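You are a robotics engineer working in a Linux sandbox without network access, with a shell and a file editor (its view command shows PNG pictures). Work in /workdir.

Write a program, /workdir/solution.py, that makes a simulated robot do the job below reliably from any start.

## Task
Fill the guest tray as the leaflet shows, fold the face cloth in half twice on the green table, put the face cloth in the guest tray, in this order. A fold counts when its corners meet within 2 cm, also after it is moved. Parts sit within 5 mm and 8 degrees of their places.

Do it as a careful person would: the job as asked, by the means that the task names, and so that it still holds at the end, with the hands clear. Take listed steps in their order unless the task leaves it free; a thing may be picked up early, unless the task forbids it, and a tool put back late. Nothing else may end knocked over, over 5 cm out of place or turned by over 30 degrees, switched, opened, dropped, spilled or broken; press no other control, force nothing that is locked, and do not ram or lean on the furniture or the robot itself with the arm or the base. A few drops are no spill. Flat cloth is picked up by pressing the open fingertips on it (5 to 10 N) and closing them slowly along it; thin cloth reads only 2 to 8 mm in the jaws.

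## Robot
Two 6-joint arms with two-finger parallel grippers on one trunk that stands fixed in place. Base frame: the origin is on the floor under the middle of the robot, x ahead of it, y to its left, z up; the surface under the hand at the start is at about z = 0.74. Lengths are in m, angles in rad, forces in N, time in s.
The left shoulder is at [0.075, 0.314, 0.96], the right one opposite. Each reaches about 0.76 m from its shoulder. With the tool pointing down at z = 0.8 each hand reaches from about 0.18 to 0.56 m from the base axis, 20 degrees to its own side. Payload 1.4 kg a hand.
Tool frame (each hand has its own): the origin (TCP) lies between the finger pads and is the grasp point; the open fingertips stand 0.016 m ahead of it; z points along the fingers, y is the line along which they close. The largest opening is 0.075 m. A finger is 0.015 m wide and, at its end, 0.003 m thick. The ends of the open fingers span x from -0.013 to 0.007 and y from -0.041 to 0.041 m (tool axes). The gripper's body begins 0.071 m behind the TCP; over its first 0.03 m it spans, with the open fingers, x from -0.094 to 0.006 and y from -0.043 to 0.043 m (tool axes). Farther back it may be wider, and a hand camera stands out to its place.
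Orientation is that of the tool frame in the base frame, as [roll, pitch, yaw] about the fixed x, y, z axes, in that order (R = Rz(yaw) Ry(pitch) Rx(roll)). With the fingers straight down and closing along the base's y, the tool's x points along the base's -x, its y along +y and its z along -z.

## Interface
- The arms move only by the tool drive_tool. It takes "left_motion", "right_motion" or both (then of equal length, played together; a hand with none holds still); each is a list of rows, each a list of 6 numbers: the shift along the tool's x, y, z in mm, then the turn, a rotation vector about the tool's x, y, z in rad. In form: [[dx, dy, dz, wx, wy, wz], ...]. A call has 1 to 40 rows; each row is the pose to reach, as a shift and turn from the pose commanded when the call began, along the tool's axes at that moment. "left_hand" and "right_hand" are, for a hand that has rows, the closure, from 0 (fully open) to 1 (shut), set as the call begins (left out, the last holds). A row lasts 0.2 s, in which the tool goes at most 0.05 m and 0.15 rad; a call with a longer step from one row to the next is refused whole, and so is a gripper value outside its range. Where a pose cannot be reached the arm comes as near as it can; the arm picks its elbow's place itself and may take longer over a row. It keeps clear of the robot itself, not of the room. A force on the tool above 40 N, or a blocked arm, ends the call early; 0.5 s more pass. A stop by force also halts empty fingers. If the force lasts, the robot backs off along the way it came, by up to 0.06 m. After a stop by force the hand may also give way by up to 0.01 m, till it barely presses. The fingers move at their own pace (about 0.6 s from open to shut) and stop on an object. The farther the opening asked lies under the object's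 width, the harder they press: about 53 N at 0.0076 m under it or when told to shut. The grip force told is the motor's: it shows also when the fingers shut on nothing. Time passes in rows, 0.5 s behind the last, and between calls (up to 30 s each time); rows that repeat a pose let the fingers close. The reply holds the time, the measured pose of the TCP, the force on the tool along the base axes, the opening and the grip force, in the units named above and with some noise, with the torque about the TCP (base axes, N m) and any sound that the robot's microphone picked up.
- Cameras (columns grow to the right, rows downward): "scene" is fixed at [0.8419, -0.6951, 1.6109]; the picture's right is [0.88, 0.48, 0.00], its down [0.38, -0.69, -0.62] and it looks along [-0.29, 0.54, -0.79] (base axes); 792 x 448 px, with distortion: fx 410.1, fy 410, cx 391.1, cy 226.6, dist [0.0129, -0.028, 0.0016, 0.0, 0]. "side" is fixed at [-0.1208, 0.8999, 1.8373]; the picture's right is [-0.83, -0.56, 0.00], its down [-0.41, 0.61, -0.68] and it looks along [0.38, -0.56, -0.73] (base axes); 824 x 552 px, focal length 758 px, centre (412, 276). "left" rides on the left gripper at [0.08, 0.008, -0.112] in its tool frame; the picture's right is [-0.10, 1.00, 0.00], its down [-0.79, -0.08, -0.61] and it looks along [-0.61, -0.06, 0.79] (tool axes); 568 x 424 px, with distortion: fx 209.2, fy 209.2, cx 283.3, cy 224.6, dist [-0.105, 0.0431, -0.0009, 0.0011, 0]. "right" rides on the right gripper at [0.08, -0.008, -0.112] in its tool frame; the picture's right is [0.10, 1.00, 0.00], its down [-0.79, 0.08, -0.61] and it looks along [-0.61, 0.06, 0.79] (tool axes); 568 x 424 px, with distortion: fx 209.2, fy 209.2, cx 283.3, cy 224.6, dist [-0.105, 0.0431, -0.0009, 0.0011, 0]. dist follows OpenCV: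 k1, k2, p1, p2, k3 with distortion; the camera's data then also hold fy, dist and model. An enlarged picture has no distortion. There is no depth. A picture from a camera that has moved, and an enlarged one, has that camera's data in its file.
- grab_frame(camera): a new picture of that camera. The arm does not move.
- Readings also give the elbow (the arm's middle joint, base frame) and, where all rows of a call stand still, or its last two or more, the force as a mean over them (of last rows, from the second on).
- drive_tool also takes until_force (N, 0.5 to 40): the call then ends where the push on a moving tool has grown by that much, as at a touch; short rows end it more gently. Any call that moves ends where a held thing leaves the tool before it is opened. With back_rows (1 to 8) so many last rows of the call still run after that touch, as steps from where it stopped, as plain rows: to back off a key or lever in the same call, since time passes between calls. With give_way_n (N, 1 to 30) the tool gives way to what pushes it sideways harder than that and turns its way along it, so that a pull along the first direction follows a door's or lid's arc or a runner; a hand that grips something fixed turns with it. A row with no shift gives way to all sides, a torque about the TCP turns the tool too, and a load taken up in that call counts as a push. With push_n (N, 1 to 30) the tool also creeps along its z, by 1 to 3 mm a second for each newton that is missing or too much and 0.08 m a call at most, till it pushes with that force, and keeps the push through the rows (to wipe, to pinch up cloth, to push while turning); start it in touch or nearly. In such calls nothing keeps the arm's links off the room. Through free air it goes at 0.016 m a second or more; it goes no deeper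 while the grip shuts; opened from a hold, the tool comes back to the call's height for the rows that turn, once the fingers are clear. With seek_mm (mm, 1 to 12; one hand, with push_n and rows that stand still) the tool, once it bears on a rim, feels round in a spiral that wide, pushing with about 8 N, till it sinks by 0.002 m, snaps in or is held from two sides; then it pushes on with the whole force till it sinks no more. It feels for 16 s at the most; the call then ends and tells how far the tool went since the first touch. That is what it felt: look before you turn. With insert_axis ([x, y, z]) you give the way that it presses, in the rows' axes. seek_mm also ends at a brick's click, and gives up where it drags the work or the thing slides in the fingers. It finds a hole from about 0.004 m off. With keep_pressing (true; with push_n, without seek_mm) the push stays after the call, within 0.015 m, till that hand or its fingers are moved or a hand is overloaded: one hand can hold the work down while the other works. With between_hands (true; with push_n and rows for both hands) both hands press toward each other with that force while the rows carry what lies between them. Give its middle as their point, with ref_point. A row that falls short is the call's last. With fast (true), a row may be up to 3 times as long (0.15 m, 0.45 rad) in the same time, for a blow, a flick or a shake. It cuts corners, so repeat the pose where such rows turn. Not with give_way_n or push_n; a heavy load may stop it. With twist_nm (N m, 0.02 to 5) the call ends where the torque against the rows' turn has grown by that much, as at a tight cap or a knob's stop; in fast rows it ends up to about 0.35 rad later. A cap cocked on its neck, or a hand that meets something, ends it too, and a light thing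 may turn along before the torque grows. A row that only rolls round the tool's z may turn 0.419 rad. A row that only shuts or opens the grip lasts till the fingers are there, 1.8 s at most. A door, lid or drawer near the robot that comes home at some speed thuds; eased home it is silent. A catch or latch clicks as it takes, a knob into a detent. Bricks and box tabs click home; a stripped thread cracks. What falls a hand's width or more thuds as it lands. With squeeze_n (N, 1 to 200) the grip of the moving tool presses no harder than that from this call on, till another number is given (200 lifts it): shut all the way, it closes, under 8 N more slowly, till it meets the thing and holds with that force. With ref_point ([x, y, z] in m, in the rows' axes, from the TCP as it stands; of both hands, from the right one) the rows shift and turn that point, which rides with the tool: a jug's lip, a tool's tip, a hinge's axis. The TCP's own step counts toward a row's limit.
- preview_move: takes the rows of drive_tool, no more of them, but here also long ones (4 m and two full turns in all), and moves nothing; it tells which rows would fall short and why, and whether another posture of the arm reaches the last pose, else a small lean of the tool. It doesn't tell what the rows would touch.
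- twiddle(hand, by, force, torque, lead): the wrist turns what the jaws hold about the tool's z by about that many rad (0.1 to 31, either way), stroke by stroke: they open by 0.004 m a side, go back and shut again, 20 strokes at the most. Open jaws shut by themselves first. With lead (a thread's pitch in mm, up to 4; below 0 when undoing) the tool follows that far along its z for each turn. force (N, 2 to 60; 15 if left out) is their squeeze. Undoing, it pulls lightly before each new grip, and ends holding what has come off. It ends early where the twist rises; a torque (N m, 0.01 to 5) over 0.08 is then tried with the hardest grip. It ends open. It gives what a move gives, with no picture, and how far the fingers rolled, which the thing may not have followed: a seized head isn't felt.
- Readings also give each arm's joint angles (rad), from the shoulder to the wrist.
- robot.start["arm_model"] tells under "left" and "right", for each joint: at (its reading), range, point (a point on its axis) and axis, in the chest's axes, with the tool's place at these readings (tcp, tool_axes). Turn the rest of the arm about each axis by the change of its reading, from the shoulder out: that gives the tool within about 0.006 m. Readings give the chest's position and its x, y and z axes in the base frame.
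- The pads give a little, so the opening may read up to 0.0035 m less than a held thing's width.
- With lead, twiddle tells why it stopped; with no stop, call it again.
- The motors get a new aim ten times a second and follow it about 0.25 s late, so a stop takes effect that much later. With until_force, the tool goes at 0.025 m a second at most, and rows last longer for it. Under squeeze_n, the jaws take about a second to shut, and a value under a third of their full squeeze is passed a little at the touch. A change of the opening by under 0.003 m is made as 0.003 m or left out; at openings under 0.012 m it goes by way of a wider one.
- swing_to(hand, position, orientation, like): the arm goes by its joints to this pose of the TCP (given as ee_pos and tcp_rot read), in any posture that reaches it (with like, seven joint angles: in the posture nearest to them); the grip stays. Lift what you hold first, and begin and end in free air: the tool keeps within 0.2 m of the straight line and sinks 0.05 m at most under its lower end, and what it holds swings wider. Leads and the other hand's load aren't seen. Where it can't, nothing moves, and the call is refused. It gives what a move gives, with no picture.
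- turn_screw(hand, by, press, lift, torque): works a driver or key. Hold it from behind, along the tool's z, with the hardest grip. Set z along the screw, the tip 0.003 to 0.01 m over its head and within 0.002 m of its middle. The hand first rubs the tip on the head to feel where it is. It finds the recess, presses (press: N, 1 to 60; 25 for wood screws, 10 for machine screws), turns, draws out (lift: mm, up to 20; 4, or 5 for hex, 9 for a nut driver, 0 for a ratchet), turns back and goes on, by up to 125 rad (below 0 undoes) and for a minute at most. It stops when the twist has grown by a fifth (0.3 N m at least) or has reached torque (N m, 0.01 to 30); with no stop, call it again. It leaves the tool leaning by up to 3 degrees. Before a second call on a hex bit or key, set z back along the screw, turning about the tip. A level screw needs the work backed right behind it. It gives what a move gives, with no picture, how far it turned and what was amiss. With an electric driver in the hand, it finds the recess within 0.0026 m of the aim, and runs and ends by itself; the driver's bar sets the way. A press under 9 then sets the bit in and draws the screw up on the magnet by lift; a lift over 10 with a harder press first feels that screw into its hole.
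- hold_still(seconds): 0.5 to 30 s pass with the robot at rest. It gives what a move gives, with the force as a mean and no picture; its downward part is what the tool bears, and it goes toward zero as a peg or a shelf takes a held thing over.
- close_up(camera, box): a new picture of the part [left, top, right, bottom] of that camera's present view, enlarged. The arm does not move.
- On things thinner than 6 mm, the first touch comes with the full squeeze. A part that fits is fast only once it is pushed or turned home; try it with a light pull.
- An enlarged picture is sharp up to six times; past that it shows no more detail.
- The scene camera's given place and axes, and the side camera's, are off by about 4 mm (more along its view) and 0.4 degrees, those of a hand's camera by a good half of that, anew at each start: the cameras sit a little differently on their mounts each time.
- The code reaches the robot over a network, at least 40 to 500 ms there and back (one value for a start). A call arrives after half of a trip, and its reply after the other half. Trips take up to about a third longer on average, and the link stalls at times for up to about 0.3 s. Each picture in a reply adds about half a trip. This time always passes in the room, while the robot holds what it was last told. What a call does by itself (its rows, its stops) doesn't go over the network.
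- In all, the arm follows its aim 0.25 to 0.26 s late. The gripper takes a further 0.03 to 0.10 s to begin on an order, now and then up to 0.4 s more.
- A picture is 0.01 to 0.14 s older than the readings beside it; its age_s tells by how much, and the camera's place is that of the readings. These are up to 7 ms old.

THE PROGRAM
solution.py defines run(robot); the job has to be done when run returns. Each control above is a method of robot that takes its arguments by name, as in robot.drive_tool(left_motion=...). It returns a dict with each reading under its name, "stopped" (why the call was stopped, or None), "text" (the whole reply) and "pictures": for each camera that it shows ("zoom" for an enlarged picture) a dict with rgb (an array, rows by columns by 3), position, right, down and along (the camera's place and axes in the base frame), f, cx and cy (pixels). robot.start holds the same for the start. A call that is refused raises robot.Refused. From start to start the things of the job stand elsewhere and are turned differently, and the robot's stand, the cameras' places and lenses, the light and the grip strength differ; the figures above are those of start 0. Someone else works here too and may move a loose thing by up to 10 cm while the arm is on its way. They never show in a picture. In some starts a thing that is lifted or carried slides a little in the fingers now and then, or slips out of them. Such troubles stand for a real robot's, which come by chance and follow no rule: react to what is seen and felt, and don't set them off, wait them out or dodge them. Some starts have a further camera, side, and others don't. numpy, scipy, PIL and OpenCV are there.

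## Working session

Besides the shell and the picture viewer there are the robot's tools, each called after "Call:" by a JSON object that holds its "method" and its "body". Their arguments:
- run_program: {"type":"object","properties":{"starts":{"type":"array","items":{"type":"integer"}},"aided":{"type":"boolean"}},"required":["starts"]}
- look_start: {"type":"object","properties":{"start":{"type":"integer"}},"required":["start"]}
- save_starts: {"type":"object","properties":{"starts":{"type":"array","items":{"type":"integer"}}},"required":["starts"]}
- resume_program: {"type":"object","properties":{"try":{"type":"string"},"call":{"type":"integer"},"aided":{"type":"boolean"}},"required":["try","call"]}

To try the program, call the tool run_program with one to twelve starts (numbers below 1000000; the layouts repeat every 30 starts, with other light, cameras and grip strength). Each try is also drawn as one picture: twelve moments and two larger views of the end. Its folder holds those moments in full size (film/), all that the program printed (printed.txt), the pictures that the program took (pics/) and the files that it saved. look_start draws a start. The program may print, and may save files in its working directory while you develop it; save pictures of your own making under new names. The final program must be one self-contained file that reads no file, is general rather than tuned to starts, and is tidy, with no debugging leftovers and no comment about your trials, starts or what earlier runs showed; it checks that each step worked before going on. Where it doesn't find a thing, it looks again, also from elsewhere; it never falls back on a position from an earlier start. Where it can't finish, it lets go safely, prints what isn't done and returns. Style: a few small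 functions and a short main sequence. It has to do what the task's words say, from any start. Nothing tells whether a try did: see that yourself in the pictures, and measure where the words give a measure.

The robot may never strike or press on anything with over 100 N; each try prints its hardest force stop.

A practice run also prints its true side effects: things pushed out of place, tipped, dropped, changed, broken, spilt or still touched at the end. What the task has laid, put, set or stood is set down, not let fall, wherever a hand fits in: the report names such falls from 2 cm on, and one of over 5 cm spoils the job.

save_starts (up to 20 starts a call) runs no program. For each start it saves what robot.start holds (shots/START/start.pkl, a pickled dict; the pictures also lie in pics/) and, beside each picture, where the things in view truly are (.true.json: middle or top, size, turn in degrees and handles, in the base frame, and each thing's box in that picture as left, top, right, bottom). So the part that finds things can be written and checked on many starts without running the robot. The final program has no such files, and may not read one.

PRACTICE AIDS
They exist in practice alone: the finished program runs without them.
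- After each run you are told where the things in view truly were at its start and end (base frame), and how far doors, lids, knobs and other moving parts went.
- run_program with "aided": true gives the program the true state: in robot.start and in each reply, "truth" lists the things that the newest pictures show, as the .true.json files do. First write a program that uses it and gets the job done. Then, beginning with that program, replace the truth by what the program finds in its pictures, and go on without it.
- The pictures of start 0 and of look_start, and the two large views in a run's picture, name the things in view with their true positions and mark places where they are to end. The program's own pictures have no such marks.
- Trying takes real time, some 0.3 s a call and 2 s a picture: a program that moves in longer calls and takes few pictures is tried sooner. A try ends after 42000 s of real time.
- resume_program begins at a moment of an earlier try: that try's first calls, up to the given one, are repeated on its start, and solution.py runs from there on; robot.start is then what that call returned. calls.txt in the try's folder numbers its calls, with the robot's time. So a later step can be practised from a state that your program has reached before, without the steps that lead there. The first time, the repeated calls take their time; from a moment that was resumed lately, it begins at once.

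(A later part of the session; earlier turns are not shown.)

```bash
cd /workdir && wc -l src/*.py && cat src/main.py && cat src/things.py
```

```text
    53 src/cam.py
   114 src/corners.py
   102 src/devhead.py
    63 src/edge0.py
   147 src/fit.py
   227 src/fold.py
   189 src/handle.py
    83 src/kin.py
    61 src/main.py
   141 src/outline.py
   153 src/parts.py
   369 src/rig.py
   220 src/scene.py
   170 src/spread.py
   378 src/stow.py
    67 src/survey.py
   136 src/things.py
  2673 total


# ------------------------------------------------------------------- the job

ATTEMPTS = 48


def look_over(rig):
    """Calibrate the robot and find all the things on the table."""
    table, tray, leaflet, shots = survey(rig)
    scene = Scene(rig, table, tray, leaflet)
    take_stock(scene, [scene.overview()] + [shots[i] for i in (1, 3, 8, 10, 16)])
    return scene


def do_job(scene, spent):
    """Do the steps in their order; the checks of the folds keep less margin when a large share of the attempts is spent."""
    within = MEET + 0.002 * ramp(spent, 0.5, 1)
    if scene.cloth_at_tray:
        clear_bay(scene)
        check_parts(scene)
        scene.cloth_at_tray = False
    fill_tray(scene)
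    way = put_in_bay(scene, fold_twice(scene, within))
    dev_parked_zoom(scene, "LAID")
    check_in_bay(scene, way, within, 3 if spent < 0.33 else 2)
    dev_accept(scene)
    if not check_parts(scene):
        raise Trouble("a part has left its place")


def empty_hands(scene):
    """Set down whatever the hands hold, and lift them off the table."""
    if any(holding(arm) for arm in scene.rig.arms) or scene.loose():
        back_off(scene)
    for arm in filter(holding, scene.rig.arms):
        make_way(scene, arm)
        put_down(scene, arm, plan_relay(scene, arm, arm.load))
    let_go(scene)


def run(robot):
    rig, scene = Rig(robot), None
    for attempt in range(ATTEMPTS):
        try:
            scene = scene or look_over(rig)
            do_job(scene, attempt / ATTEMPTS)
            print("Done: the tray is filled and the folded cloth lies in it.")
            break
        except (Trouble, ValueError, robot.Refused) as trouble:
            log("TROUBLE", trouble, "" if isinstance(trouble, Trouble) else traceback.format_exc())
            print(f"Trouble: {trouble}.")
            with contextlib.suppress(Trouble):
                if scene:
                    empty_hands(scene)
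    else:
        undone = [part.name for part in (scene.parts if scene else make_parts()) if not part.stowed]
        print("Not done: not properly in the tray are the", ", ".join(undone + ["folded cloth"]))
    with contextlib.suppress(Trouble):
        if scene:
            make_way(scene)


# -------------------------------------------------------- table, tray, leaflet

class Slab:
    """Something that stands level, at x, y and a turn."""

    def __init__(self, place):
        self.place = Unknown(place, [0.02, 0.02, 0.1])

    def pose(self):
        return at_level(self.place.value, TABLE_Z), turn(2, self.place.value[2])

    def world(self, points):
        origin, axes = self.pose()
        return np.asarray(points) @ axes.T + origin

    def local(self, points):
        origin, axes = self.pose()
        return (points - origin) @ axes

    def inset(self, points):
        """How far points lie inside its edge, as seen from above."""
        return -box_distance(self.local(at_level(points, TABLE_Z))[..., :2], -self.size / 2, self.size / 2)


def box_distance(points, low, high):
    out = np.maximum(np.subtract(low, points), points - high)
    return np.linalg.norm(np.maximum(out, 0), axis=-1) + np.minimum(out.max(-1), 0)


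class Table(Slab):
    size = np.array([0.7, 0.9])

    def outlines(self, eye):
        return [(*along_loop(at_level(oblong(*self.size), -0.001), 0.012),
                 lambda inner, outer: is_table(inner) * ramp(outer[..., 0], 0.15, 0.3))]


class Tray(Slab):
    size, height, deck, floor, bay = np.array([0.216, 0.32]), 0.026, 0.018, 0.006, (0.0, -0.052)
    pockets = {"dish": (-0.06, 0.1, 0.029), "pot": (0.02, 0.124, 0.021),
               "candle": (0.074, 0.082, 0.0185), "balm": (0.008, 0.068, 0.009)}
    corners = np.concatenate([at_level(oblong(*size), 0.0), at_level(oblong(*size), height - 0.0004)])

    def __init__(self, place, filled=()):
        super().__init__(place)
        self.filled = filled

    def covers(self, points, margin=0.0):
        return box_distance(self.local(points)[..., :2], -self.size / 2, self.size / 2) < margin

    def rim(self, name):
        x, y, radius = self.pockets[name]
        return at_level(ring(radius) + [x, y], self.deck)

    def outlines(self, eye):
        def sunk(inner, outer):
            return is_wood(outer) * ramp(outer[..., 2] - inner[..., 2], 0.03, 0.2) * ramp(inner[..., 0], 0.14, 0.24)
        return [(*silhouette(self.corners, eye, 0.006), lambda inner, outer: is_wood(inner) * is_table(outer)),
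                *[(*along_loop(self.rim(name), 0.003), sunk) for name in self.pockets if name not in self.filled]]

    def clearance(self, points):
        """Distance to the rim and to the deck with the pockets."""
        p = self.local(points)
        x, y = self.size / 2
        mirrored = np.concatenate([np.abs(p[..., :2]), p[..., 2:]], -1)
        return np.minimum.reduce([box_distance(mirrored, (x - 0.008, -y, -1), (x, y, self.height)),
                                  box_distance(mirrored, (-x, y - 0.008, -1), (x, y, self.height)),
                                  box_distance(p, (-x, 0.048, -1), (x, y, self.deck))])


class Leaflet(Slab):
    sheet = np.array([[-0.096, -0.21, 0], [-0.096, 0.21, 0], [0.04, 0.21, 0.265], [0.04, -0.21, 0.265]])

    def corners(self):
        return self.world(np.r_[along_loop(self.sheet, 0.05)[0], self.sheet, [[0.096, -0.21, 0], [0.096, 0.21, 0]]])

    def clearance(self, points):
        x, y, z = np.moveaxis(self.local(points), -1, 0)
        return np.maximum.reduce([np.abs(y) - 0.21, z - 0.265, x - 0.096, 0.457 * z - 0.89 * (x + 0.096)])


def find_oblong(shots, evidence, size, z, turns):
    """The place of an oblong that has the evidence inside it and not around it."""
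    step = 0.005
    grid = np.stack(np.meshgrid(np.arange(0, 1.2, step), np.arange(-0.75, 0.75, step), indexing="ij"), -1)
    votes, count = np.zeros((2, *grid.shape[:2]), np.float32)
    for shot in shots:
        pixels = shot.project(at_level(grid, z))
        votes += (evidence(shot.colours(pixels)) - 0.4) * shot.open(pixels)
        count += shot.open(pixels)
    span = np.arange(-int(0.6 * np.hypot(*size) / step), int(0.6 * np.hypot(*size) / step) + 1) * step
    best = []
    for angle in turns:
        local = np.stack(np.meshgrid(span, span, indexing="ij"), -1) @ turn(2, angle)[:2, :2]
        out = box_distance(local, -size / 2, size / 2)
        pattern = (-np.sign(out) * (np.abs(out + 0.01) < 0.035)).astype(np.float32)
        score = cv2.filter2D(votes / np.maximum(count, 1), -1, pattern, borderType=cv2.BORDER_CONSTANT)
        best.append((score.max(), *grid.reshape(-1, 2)[score.argmax()], angle))
    return max(best)[1:]


def find_table(shots):
    """The table's place, from the first of the shots alone or else from all."""
    for some in (shots[:1], shots):
        table = Table(find_oblong(some, is_table, Table.size, TABLE_Z, np.radians(np.arange(-20, 21, 4))))
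        if refine(shots[:1], [table], [table.place], (12, 6, 3)) > 0.15:
            break
    return table


def find_leaflet(shots, table):
    """The place where the sheet covers the table and has table or floor around it."""
    places = block((-0.05, -0.3, -0.07), (0.3, 0.3, 0.07), 0.01) * [1, 1, 3] + table.place.value
    middle = Leaflet.sheet.mean(0)
    score = 0
    for shot in shots:
        c = shot.colours()
        ground = np.maximum(is_table(c * [1.3, 1.3, 1]), ramp(c[..., 0], 0.5, 0.7)).astype(np.float32)
        for grow, sign in ((0.94, -1), (1.06, 1)):
            x, y, z = (middle + grow * (along_loop(Leaflet.sheet, 0.03)[0] - middle)).T
            cos, sin = np.cos(places[:, 2:]), np.sin(places[:, 2:])
            pixels = shot.project(np.stack([places[:, :1] + cos * x - sin * y, places[:, 1:2] + sin * x + cos * y,
                                            TABLE_Z + z + 0 * cos], -1))
            score = score + sign * np.sum((sample(ground, pixels) - 0.5) * shot.open(pixels), 1)
    return Leaflet(places[score.argmax()])


def find_tray(shots):
    """The tray's place; its pockets tell which way round it stands."""
    x, y, angle = find_oblong(shots, is_wood, Tray.size, TABLE_Z + 0.015, np.radians(np.arange(0, 180, 3)))
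    trays = [Tray((x, y, angle + flip)) for flip in (0, np.pi)]
    shares = [np.mean([refine([shot], [own := Tray(tray.place.value)], [own.place], (8, 4, 2)) for shot in shots]) for tray in trays]
    log("tray shares", shares)
    return trays[np.argmax(shares)]
```

```bash
cd /workdir && cat src/fold.py
```

```text
# --------------------------------------------------------- folding the cloth

LAY_DOUBLE = np.array([(-0.04, 0.32), (-0.04, 0.31), (-0.04, 0.3), (0, 0.28), (0.06, 0.26), (0.12, 0.228), (0.175, 0.18),
                       (0.205, 0.135), (0.13, 0.125), (0.08, 0.085), (0.065, 0.06), (0.03, 0.012)])
# Where the fingertips go to lay the packet down: inwards from its open edge, aside of the bay's middle, and how high.
LAY_PACKET = ((0.055, 0.022, 0.21), (0.055, 0.022, 0.12), (0.035, 0.03, 0.08), (0.005, 0.03, 0.045), (-0.02, 0.012, 0.022))
MEET = 0.018


def lay_lower_half(scene, ways, place):
    """Lay down the lower half of the hanging cloth, anew if its hem is tucked under; gives its two corners."""
    for attempt in range(3):
        carry(scene, {arm: (way[13:5:-3] if attempt else way[:5]) + way[5:-1] + [way[-2]] * 2 for arm, way in ways.items()})
        with contextlib.suppress(Trouble):
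            corners = [sight_corner(scene, arm, place + [0.02, side * SIDE / 2], [0, -side], [1, 0], 0.003, 0.75)
                       for arm, side in zip(scene.rig.arms, (1, -1))]
            if abs(np.linalg.norm(corners[1] - corners[0]) - SIDE + 0.003) < 0.012:
                return corners
        log("RELAY")
    raise Trouble("the lower half of the cloth does not lie flat")


def fold_first(scene, square):
    """Lift the flat cloth by its near corners and lay them on the other two; gives the lower layer's right corner."""
    rig, ends, place = scene.rig, square[[3, 0]], work_place(scene, 0.175)
    edge = unit(ends[1] - ends[0])
    plan = plan_laying(scene, ends, place, [LAY_DOUBLE] * 2)
    if not plan:
        raise Trouble("the cloth is out of reach")
    poses, shifts, ways = plan
    hover(scene, poses, NIP_GAP)
    errors = [sight_corner(scene, arm, end, SIDES[arm.side] * edge, leftwards(edge), 0.005) - end for arm, end in zip(rig.arms, ends)]
    if np.abs(errors).max() > 0.02:
        raise Trouble("the cloth is not where it was")
    held = nip(scene, {arm: shifted(poses[arm], 0.7 * error) for arm, error in zip(rig.arms, errors)}, shifts)
    ends = ends + 0.7 * np.array(errors)
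    corners = lay_lower_half(scene, ways, place)
    along = unit(corners[1] - corners[0])
    swerve, goals = turn(2, angle_of(along) - angle_of(ends[1] - ends[0])), {}
    for arm, corner, end in zip(rig.arms, corners, ends):
        # The upper layer is laid a little askew: it will run ahead on the inside of the second fold.
        log("lower", arm.side, corner)
        corner = corner + 0.01 * along
        goals[arm] = tips_at(corner + swerve[:2, :2] @ (held[arm] - end), 0, swerve @ poses[arm][1])
        log("goal", arm.side, end, held[arm], corner, tips(goals[arm]))
    set_down(scene, goals, leftwards(along), 0.01)
    return at_level(corners[1] + 0.004 * leftwards(along), TABLE_Z)


def scoop(scene, arm, poses, gaps):
    """Pinch up both layers of an edge: the hand tilts as it closes, so that the outer finger stays on the table."""
    hover(scene, {arm: poses[0]}, gaps[0])
    confirm_outline(scene, arm)
    sunk = touch_down(scene, {arm: poses[0]}, 8)[arm][0][2] - poses[0][0][2]
    for pose, gap in zip(poses[1:], gaps[1:]):
        with contextlib.suppress(Slip):
            scene.rig.play({arm: [pressing(arm, lifted(pose, sunk), 8 if gap else 6)] * 3}, {arm: gap}, NIP_SQUEEZE)
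        log("scoop", arm.gap * 1000, (tips(arm.pose()) - tips(pose)) * 1000, DEV["last"][arm.side + "_wrist_force"])


def fold_second(scene, strip, left, right):
    """Turn the left end of the strip over on to its right end, in an arc that keeps it taut, and sweep its edge open."""
    (arm, watcher), gaps = scene.rig.arms, (0.062, 0.042, 0.022, 0.0)
    along = unit(strip[:2].mean(0) - strip[2:].mean(0))
    across = leftwards(along)
    held, end = left + 0.079 * across + 0.0325 * along, right + 0.072 * across - 0.038 * along
    stages = [(held - along * max(gap, 0.01) / 2, 0, -tilt) for gap, tilt in zip(gaps, (0.07, 0.1, 0.195, 0.3))]
    stages += [(held + (end - held) * (1 - np.cos(angle)) / 2, 0.012 + 0.021 * angle / np.pi + 0.09 * np.sin(angle),
                np.interp(angle, (0.3, 2), (-0.3, 0.6))) for angle in np.linspace(0.1, np.pi, 15)]
    stages += [(end + 0.055 * along, 0.033, 0.35), (end + 0.055 * along, 0.1, 0.2)]
    way = tilted_way(stages, along, 1, 0.35)
    make_way(scene, watcher)
    travel(scene, watcher, watcher.solve(*reaching(watcher, strip[0] + [0.04, -0.34], 0.24, 1.0)), 1e-4)
    if not is_free(scene, {arm: way[:4] + [within_reach(arm, pose) for pose in way[4:]]}):
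        raise Trouble("the cloth is out of reach")
    log("flip", *[np.linalg.norm(within_reach(arm, way[i])[1] - way[i][1]) * 0.707 for i in (4, -3, -2)])
    corner = sight_corner(scene, watcher, strip[0], across, -along, 0.006)
    scoop(scene, arm, way, gaps)
    carry(scene, {arm: [within_reach(arm, pose) for pose in way[4:-9]]}, 0.12)
    slide = sight_corner(scene, watcher, strip[0], across, -along, 0.006) - corner
    log("slide2", slide)
    way = [within_reach(arm, shifted(pose, slide)) for pose in way[-9:]]
    carry(scene, {arm: way[:-2] + [way[-3]] * 2}, 0.12)
    scene.rig.settle(arm, way[-3][0], 0.003, weights=(1, 1, 0.3), rounds=2)
    dev_zoom(scene, "held")
    scene.rig.grip({arm: 0.04})
    scene.rig.follow({arm: way[-2:]}, 0.08)
    return slide


def folded_to(scene, depth, height, within=0.025):
    """The corners of the folded cloth, which has to be half as wide as the flat one, and so deep."""
    outline = see_cloth(scene, height)
    corners = quadrangle(outline)
    log("folded", corners, side_lengths(corners), shortfalls(outline, corners))
    if np.abs(side_lengths(corners) - [SIDE / 2, depth] * 2).max() > within or shortfalls(outline, corners).max() > within:
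        raise Trouble("the fold is not neat")
    return corners


def count_layers(corners):
    """How many layers these corners belong to at least; the top and the bottom of one layer may both show."""
    distinct = []
    for corner in corners:
        if all(np.linalg.norm((corner - other)[:2]) > 0.005 or abs(corner[2] - other[2]) > 0.0085 for other in distinct):
            distinct.append(corner)
    return len(distinct)


def sticks_out(corners, way):
    """Whether a layer lies farther this way than the top one, as that on the inside of a fold has to."""
    return np.max((corners - corners[-1])[:, :2] @ way) > 0.003


def meeting(corners, enough, within):
    """Make sure that enough corners of layers are seen and that they lie close together."""
    if not enough or span_of(corners) > within:
        raise Trouble("the corners of the cloth do not meet")


def fold_twice(scene, within):
    """Spread the cloth and fold it, looking at the layers' corners after each fold; gives the packet's corners."""
    square = spread_cloth(scene)
    log("FLAT", dev_cloth())
    lowest = fold_first(scene, square)
    dev_parked_zoom(scene, "FOLD1")
    strip = folded_to(scene, SIDE, 0.006)
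    DEV["note"] = "C1"
    left = layer_corners(scene, strip, 3, 0.008)
    meeting(left, len(left) > 1, within + 0.0005)
    DEV["note"] = "C0"
    right = layer_corners(scene, strip, 0, 0.008)
    right = right if count_layers(right) > 1 else np.r_[[lowest], right]
    meeting(right, len(right) > 1, within + 0.0005)
    right[:, :2] += fold_second(scene, strip, middle_of(left), middle_of(right))
    dev_parked_zoom(scene, "FOLD2")
    packet = folded_to(scene, SIDE / 2, 0.012)
    DEV["note"] = "C2"
    layers = layer_corners(scene, packet, 0, 0.014)
    log("LAYERS", right, layers)
    meeting(np.r_[right, layers], count_layers(layers) > 1 and sticks_out(layers, unit(packet[0] - packet[3])), within)
    return packet


def tilted_way(stages, along, side, lean):
    """The tool's poses for stages of spot, height and tilt, with the fingers closing along a direction."""
    across = leftwards(along)
    return [tips_at(spot, height, spin(at_level(across, 0.0) * tilt) @ hand_axes(angle_of(side * across), lean))
            for spot, height, tilt in stages]


def ways_into_bay(scene, arm, pose, side, lean):
    """The rating, the poses and the inward direction of each way to lay the cloth, held by its open edge, into the bay."""
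    middle = scene.tray.world([*Tray.bay, 0])[:2]
    for quarter, tilt, more in itertools.product(np.arange(4) * np.pi / 2, (0.5, 0.35, 0.2, 0.05), (0, 0.2, 0.4, 0.6)):
        along = turn(2, scene.tray.place.value[2] + quarter)[:2, 0]
        way = [tips_at(tips(pose) - 0.03 * unit(pose[1][:, 1] * [side, side, 0]), height, pose[1]) for height in (0.09, 0.21)]
        way += tilted_way([(middle + back * along + aside * leftwards(along), height, -tilt) for back, aside, height in LAY_PACKET],
                          along, side, lean + more)
        with contextlib.suppress(Trouble):
            way[:-1] = [within_reach(arm, high) for high in way[:-1]]
            rating, opened = ease(arm, way[-1]), arm.solve(*shifted(way[-1], -0.03 * along))
            if rating is None or opened is None or scene.gap_to_parts(arm, opened) < 0.015:
                continue
            if is_free(scene, {arm: [pose, *way]}):
                yield rating + 2 * (tilt - more) + 0.2 * way[-1][1][:, 1] @ pose[1][:, 1] - 0.2 * np.sin(quarter), way, along


def put_in_bay(scene, packet):
    """Pinch the open edge of the folded cloth and lay it in the tray's bay; gives the way that its corners point."""
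    make_way(scene)
    gaps = OPENING, 0.058, 0.042, 0.028, 0.0
    along = unit(packet[2:].mean(0) - packet[:2].mean(0))
    held = [0.63, 0.37] @ packet[:2] + 0.06 * along
    stages = [(held - along * max(gap, 0.018) * np.cos(tilt) / 2, 0.007, -tilt) for gap, tilt in zip(gaps, (0.19, 0.24, 0.33, 0.5, 0.6))]
    options = []
    for arm, side, lean in itertools.product(scene.rig.arms, (1, -1), (0.05, -0.2, 0.28)):
        poses = tilted_way(stages, along, side, lean)
        if is_free(scene, {arm: [lifted(poses[0], HOVER), *poses]}):
            options += [(rating - lean ** 2 + 0.6 * (arm is scene.rig.right), arm, poses, side, lean)
                        for rating, _, _ in ways_into_bay(scene, arm, poses[-1], side, lean)]
    if not options:
        raise Trouble("the cloth is out of reach")
    _, arm, poses, side, lean = max(options, key=first)
    log("grab", arm.side, side, lean)
    scoop(scene, arm, poses, gaps)
    pose, scene.cloth_at_tray = poses[-1], True
    for _ in range(3):
        _, way, along = max(ways_into_bay(scene, arm, pose, side, lean), key=first, default=[None] * 3)
        if not way:
            raise Trouble("the bay is out of reach")
        carry(scene, {arm: way[:3]}, 0.1)
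        dev_zoom(scene, "carried", 0.15)
        before = scene.tray.world(Tray.corners)
        scene.find_tray_again([scene.overview(), scene.rig.look(arm)])
        if np.abs(scene.tray.world(Tray.corners) - before).max() < 0.008:
            break
    carry(scene, {arm: way[3:] + way[-1:]}, 0.07)
    dev_zoom(scene, "held")
    for gap in (0.035, 0.055, OPENING):
        scene.rig.follow({arm: [shifted(way[-1], -along * (gap - 0.015) / 2)] * 2}, gaps={arm: gap})
    lift_off(scene, [arm])
    log("bay", along, scene.tray.place.value)
    return unit(leftwards(along) - along)


def check_in_bay(scene, way, within, fewest):
    """Make sure that the cloth lies inside the bay, and that its corners, which point this way, still meet."""
    packet = folded_to(scene, SIDE / 2, 0.018, 0.035)
    log("INSIDE", *[f(scene.tray.local(at_level(scene.outline, TABLE_Z))[:, :2] - Tray.bay, 0) for f in (np.min, np.max)])
    if np.abs(scene.tray.local(at_level(scene.outline, TABLE_Z))[:, :2] - Tray.bay).max() > 0.105:
        raise Trouble("the cloth lies on the tray's rim")
    DEV["note"] = "C3"
    layers = layer_corners(scene, packet, (packet @ way).argmax(), 0.02)
    meeting(layers, count_layers(layers) >= fewest, within)


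def clear_bay(scene):
    """Bring the cloth back to the work place if it lies in the tray or on it."""
    for _ in range(4):
        outline = see_cloth(scene, 0.012)
        if scene.tray.covers(at_level(outline, TABLE_Z)).mean() < 0.15:
            return
        fetch_cloth(scene, outline)
    raise Trouble("the cloth does not come out of the tray")
```

```bash
cd /workdir && cat src/survey.py src/fit.py src/cam.py
```

```text
# ---------------------------------------------------- survey and calibration

# Inward bearing, distance and height of the TCP; inward heading, lean and inward roll of the tool.
LOOKOUTS = [(0.35, 0.24, 1.02, 0, 0.1, 0), (0.1, 0.33, 0.97, 0, 0, 1.2), (0.0, 0.4, 0.92, 0, 0.1, 0.2),
            (0.3, 0.3, 0.92, 1.3, 0.35, -1.0), (0.5, 0.26, 0.9, 0, -0.35, 0), (0.9, 0.36, 0.97, 0, 0.05, -1.3),
            (0.9, 0.47, 0.92, -1.0, 0.35, 0.6), (0.5, 0.42, 1.05, 0, 0.55, 0), (0.7, 0.6, 0.89, 0, 0.65, 0)]


def lookout(arm, bearing, distance, height, heading, lean, roll):
    inward = -SIDES[arm.side]
    position = at_level(arm.base + distance * turn(2, inward * bearing)[:, 0], height)
    return inverse(arm.side, position, hand_axes(inward * (bearing + heading), lean, inward * roll))


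def parking_posture(rig, arm):
    """A folded posture that keeps out of the scene camera's view of the table."""
    lens = rig.lenses["scene"]
    costs = []
    postures = [np.array([swivel, -0.5, 1.9, 1.2, np.pi / 2, 0]) for swivel in (-0.3, -0.7, -1.1, -1.5)]
    for q in postures:
        shadow = lens.on_level(lens.project(np.concatenate(arm.solids(q))), TABLE_Z)
        costs.append(np.mean(box_distance(shadow[:, :2], (0.17, -0.55), (0.9, 0.55)) < 0) - 0.01 * q[0])
    return postures[np.argmin(costs)]


def calibrate(shots, bodies, reaches):
    """Fit the arms, the cameras and the bodies to all the shots together."""
    return refine(shots, bodies, [body.place for body in bodies] + [u for shot in shots for u in shot.unknowns], reaches)


def tour(rig):
    """A shot from the scene camera and one from each of the hands' lookouts."""
    rig.swing({arm: arm.parked for arm in rig.arms})
    shots = [rig.look()]
    for arm in rig.arms:
        for place in LOOKOUTS:
            rig.swing({arm: lookout(arm, *place)})
            rig.rest()
            shots.append(rig.look(arm))
        rig.swing({arm: arm.parked})
    return shots


def survey(rig):
    """Find the table, the leaflet and the tray, and calibrate the arms on them."""
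    for arm in rig.arms:
        arm.parked = parking_posture(rig, arm)
        arm.parked_bulk = arm.bulk(arm.parked)
    shots = tour(rig)
    table = find_table(shots)
    for arm in rig.arms:
        refine([shot for shot in shots if shot.arm is arm], [table], [arm.offsets, arm.stand], (48, 32, 16))
    calibrate(shots, [table], (12, 6))
    leaflet = rig.screen = find_leaflet([shot for shot in shots if shot.arm and shot.position[2] > 1.07], table)
    for shot in shots:
        shot.screen = leaflet
        shot.hide(leaflet.corners(), 0.005)
    tray = find_tray(shots)
    close = rig.look(None, tray.world(1.15 * Tray.corners))
    close.hide(leaflet.corners(), 0.005)
    share = calibrate(shots + [close], [table, tray], (12, 6, 3, 3))
    log("calibration", share)
    if share < 0.6:
        raise Trouble("the table and the tray are not found")
    return table, tray, leaflet, shots


# ------------------------------------------------------- colours and outlines

def chroma(rgb):
    """Log ratios of red and of blue to green, and log brightness."""
    logs = np.log(np.asarray(rgb, np.float32) + 6)
    return np.stack([logs[..., 0] - logs[..., 1], logs[..., 2] - logs[..., 1], logs[..., 1]], -1)


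def table_tint(shot, known):
    """The table's colour in a picture: the commonest one ahead of the robot, or the one nearest to the known."""
    pixels = block((0, 0), shot.size - 1, 6)
    ground = shot.on_level(pixels, TABLE_Z)
    ahead = shot.open(pixels) & (np.abs(ground[:, 0] - 0.58) < 0.3) & (np.abs(ground[:, 1]) < 0.45)
    colours = chroma(sample(shot.smooth, pixels[ahead]))
    colours = colours[(colours[:, 2] > 4.0) & (colours[:, 2] < 5.5)]
    if known is None:
        counts, a, b = np.histogram2d(colours[:, 0], colours[:, 1], 80, [[-0.7, 0.2], [-0.8, 0.3]])
        greenness = ramp(-a[:-1, None] - b[None, :-1], 0.1, 0.3)
        i, j = np.unravel_index((ndimage.gaussian_filter(counts, 2) * greenness).argmax(), counts.shape)
        known = np.array([a[i], b[j], 5.0], np.float32)
    near = colours[(np.abs(colours[:, 0] - known[0]) < 0.05) & (np.abs(colours[:, 1] - known[1]) < 0.1)]
    return np.median(near, 0) if len(near) > 100 else known


def first(pair):
    return pair[0]


def ramp(x, zero, one):
    return np.clip((x - zero) / (one - zero), 0, 1)


def band(x, a, b, c, d):
    return ramp(x, a, b) * ramp(x, d, c)


def is_table(c):
    return ramp(c[..., 0] + 0.3 * np.maximum(c[..., 1], -0.1), 0.13, 0.07) * ramp(np.abs(c[..., 1]), 0.32, 0.22)


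def is_wood(c):
    return ramp(c[..., 0], 0.14, 0.24) * ramp(c[..., 0], 0.75, 0.6) * ramp(c[..., 1], 0.05, -0.05)


def is_cloth(c):
    return ramp(c[..., 0], 0.04, 0.12) * ramp(c[..., 0], 0.7, 0.55) * ramp(c[..., 1], 0.28, 0.4)


def oblong(x, y):
    return np.array([[x, y], [-x, y], [-x, -y], [x, -y]]) / 2


def at_level(xy, z):
    xy = np.asarray(xy, float)[..., :2]
    return np.concatenate([xy, np.broadcast_to(z, xy.shape[:-1])[..., None]], -1)


def along_loop(loop, step):
    """Evenly spaced points on a closed line, and its tangents there."""
    legs = np.roll(loop, -1, 0) - loop
    ends = np.cumsum(np.linalg.norm(legs, axis=1))
    at = np.arange(step / 2, ends[-1], step)
    i = np.searchsorted(ends, at)
    return loop[i] + legs[i] - unit(legs[i]) * (ends[i] - at)[:, None], unit(legs[i])


def silhouette(corners, eye, step):
    """Points and anticlockwise tangents of a convex body's outline as seen from the eye."""
    sight = unit(unit(corners - eye).mean(0))
    across = np.linalg.svd(sight[None])[2][1]
    flat = (corners - eye) @ np.array([across, np.cross(across, sight), sight]).T
    hull = cv2.convexHull((1000 * flat[:, :2] / np.maximum(flat[:, 2:], 1e-3)).astype(np.float32), returnPoints=False)
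    return along_loop(corners[hull[:, 0]], step)


def find_edges(shot, points, tangents, reach, score):
    """Search across an outline for edges whose inner and outer colours score; indices, pixels and normals."""
    pixels = shot.project(points)
    normals = unit(shot.project(points + 1e-4 * tangents) - pixels)[:, ::-1] * [-1, 1]
    gap = 5
    offsets = np.arange(-int(2 * reach) - gap, int(2 * reach) + gap + 1) / 2
    lines = pixels[:, None] + offsets[:, None] * normals[:, None]
    rgb, colours, free = sample(shot.smooth, lines), shot.colours(lines), shot.open(lines)
    slope = np.linalg.norm(rgb[:, gap + 1:1 - gap] - rgb[:, gap - 1:-1 - gap], axis=-1)
    peak = (slope >= ndimage.maximum_filter1d(slope, 3, axis=1)) & free[:, :-2 * gap] & free[:, 2 * gap:]
    peak[:, [0, -1]] = False
    merit = peak * score(colours[:, :-2 * gap], colours[:, 2 * gap:]) * slope / (slope + 6)
    merit /= 1 + 0.5 * (offsets[gap:-gap] / reach) ** 2
    rows = np.flatnonzero(merit.max(1) > 0.2)
    best = merit.argmax(1)[rows]
    a, b, c = (slope[rows, best + k] for k in (-1, 0, 1))
    shift = offsets[best + gap] + 0.25 * (c - a) / np.maximum(2 * b - a - c, 1e-6)
    return rows, pixels[rows] + shift[:, None] * normals[rows], normals[rows]


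class Match:
    """The edges of a body found in a shot; called, it gives how many pixels each is off the model."""

    def __init__(self, shot, body, reach):
        self.shot, self.body, self.unknowns = shot, body, shot.unknowns + [body.place]
        origin, axes = body.pose()
        found, self.expected = [], 0
        for points, tangents, score in body.outlines((shot.position - origin) @ axes):
            world = points @ axes.T + origin
            rows, pixels, normals = find_edges(shot, world, tangents @ axes.T, reach, score)
            found.append((points[rows], pixels, normals))
            self.expected += shot.open(shot.project(world)).sum()
        self.points, self.pixels, self.normals = map(np.concatenate, zip(*found))

    def __call__(self):
        origin, axes = self.body.pose()
        return np.sum((self.shot.project(self.points @ axes.T + origin, self.shot.pose()) - self.pixels) * self.normals, 1)


def adjust(matches, free, noise):
    """One robust Gauss-Newton step of the free unknowns."""
    firsts = dict(zip(free, np.cumsum([0] + [len(u.value) for u in free])))
    slope = np.concatenate([(u.value - u.prior) / u.spread for u in free])
    curve = np.eye(len(slope))
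    for match in matches:
        miss, index, columns = match(), [], []
        for u in filter(firsts.__contains__, match.unknowns):
            for i in range(len(u.value)):
                u.value[i] += 1e-6
                columns.append((match() - miss) * 1e6 * u.spread[i])
                u.value[i] -= 1e-6
                index.append(firsts[u] + i)
        if index:
            weighted = np.array(columns) / (noise ** 2 + miss ** 2) / 3
            curve[np.ix_(index, index)] += weighted @ np.array(columns).T
            slope[index] += weighted @ miss
    step = np.linalg.solve(curve, slope)
    for u in free:
        u.value -= step[firsts[u]:firsts[u] + len(u.value)] * u.spread


def refine(shots, bodies, free, reaches):
    """Fit the free unknowns to the bodies' outlines; gives the share of the visible outline that is found."""
    for reach in reaches:
        matches = [Match(shot, body, reach) for shot in shots for body in bodies]
        for _ in range(3 if free else 0):
            adjust(matches, list(dict.fromkeys(free)), reach / 6)
        for shot in shots:
            shot.position, shot.axes = shot.pose()
    return sum(np.sum(np.abs(match()) < 1.5) for match in matches) / max(sum(m.expected for m in matches), 12)


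# ------------------------------------------------------------------ pictures

class View:
    """One picture with its camera's pose (axes: right, down, along as columns)."""

    def __init__(self, picture):
        self.rgb = picture["rgb"]
        self.size = np.array(self.rgb.shape[1::-1])
        self.position = np.array(picture["position"], float)
        self.axes = Rotation.from_matrix(np.array([picture[k] for k in ("right", "down", "along")]).T).as_matrix()
        self.focal = np.array([picture["f"], picture.get("fy", picture["f"])])
        self.centre = np.array([picture["cx"], picture["cy"]]) - 0.5
        self.dist = np.array(picture.get("dist", np.zeros(5)), float)

    def project(self, points, pose=None):
        """Pixels of points; those behind or far beside the camera land far outside the picture."""
        position, axes = pose or (self.position, self.axes)
        c = (np.asarray(points, float) - position) @ axes
        depth = np.maximum(c[..., 2], 1e-4)
        x, y = c[..., 0] / depth, c[..., 1] / depth
        k1, k2, p1, p2, k3 = self.dist
        r2 = np.minimum(x * x + y * y, 4.0)
        gain = 1 + r2 * (k1 + r2 * (k2 + r2 * k3))
        xc, yc = np.clip(x, -2, 2), np.clip(y, -2, 2)
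        return np.stack([x * gain + 2 * p1 * xc * yc + p2 * (r2 + 2 * xc * xc),
                         y * gain + 2 * p2 * xc * yc + p1 * (r2 + 2 * yc * yc)], -1) * self.focal + self.centre

    def rays(self, pixels):
        flat = ((np.asarray(pixels, float) - self.centre) / self.focal).reshape(-1, 1, 2)
        flat = cv2.undistortPointsIter(flat, np.eye(3), self.dist, None, None, (cv2.TERM_CRITERIA_COUNT, 30, 0))
        return unit(np.c_[flat[:, 0], np.ones(len(flat))] @ self.axes.T).reshape(*np.shape(pixels)[:-1], 3)

    def on_level(self, pixels, z):
        """Where the rays of the pixels meet the level z."""
        rays = self.rays(pixels)
        return self.position + rays * ((z - self.position[2]) / np.minimum(rays[..., 2:], -1e-3))

    def inside(self, pixels, margin=0):
        return np.all((pixels >= margin) & (pixels <= self.size - 1 - margin), -1)

    def scale(self, points):
        """Pixels per metre at the points."""
        return self.focal[0] / np.maximum((points - self.position) @ self.axes[:, 2], 0.01)


def sample(image, pixels):
    """Bilinear values of an image at pixels of any shape."""
    flat = np.clip(pixels.reshape(-1, 2), -1e4, 1e4).astype(np.float32)
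    grid = np.resize(flat, (-(-max(len(flat), 1) // 512), 512, 2))
    values = cv2.remap(image, grid, None, cv2.INTER_LINEAR, borderMode=cv2.BORDER_REPLICATE)
    return values.reshape(-1, *image.shape[2:])[:len(flat)].reshape(*pixels.shape[:-1], *image.shape[2:])
```

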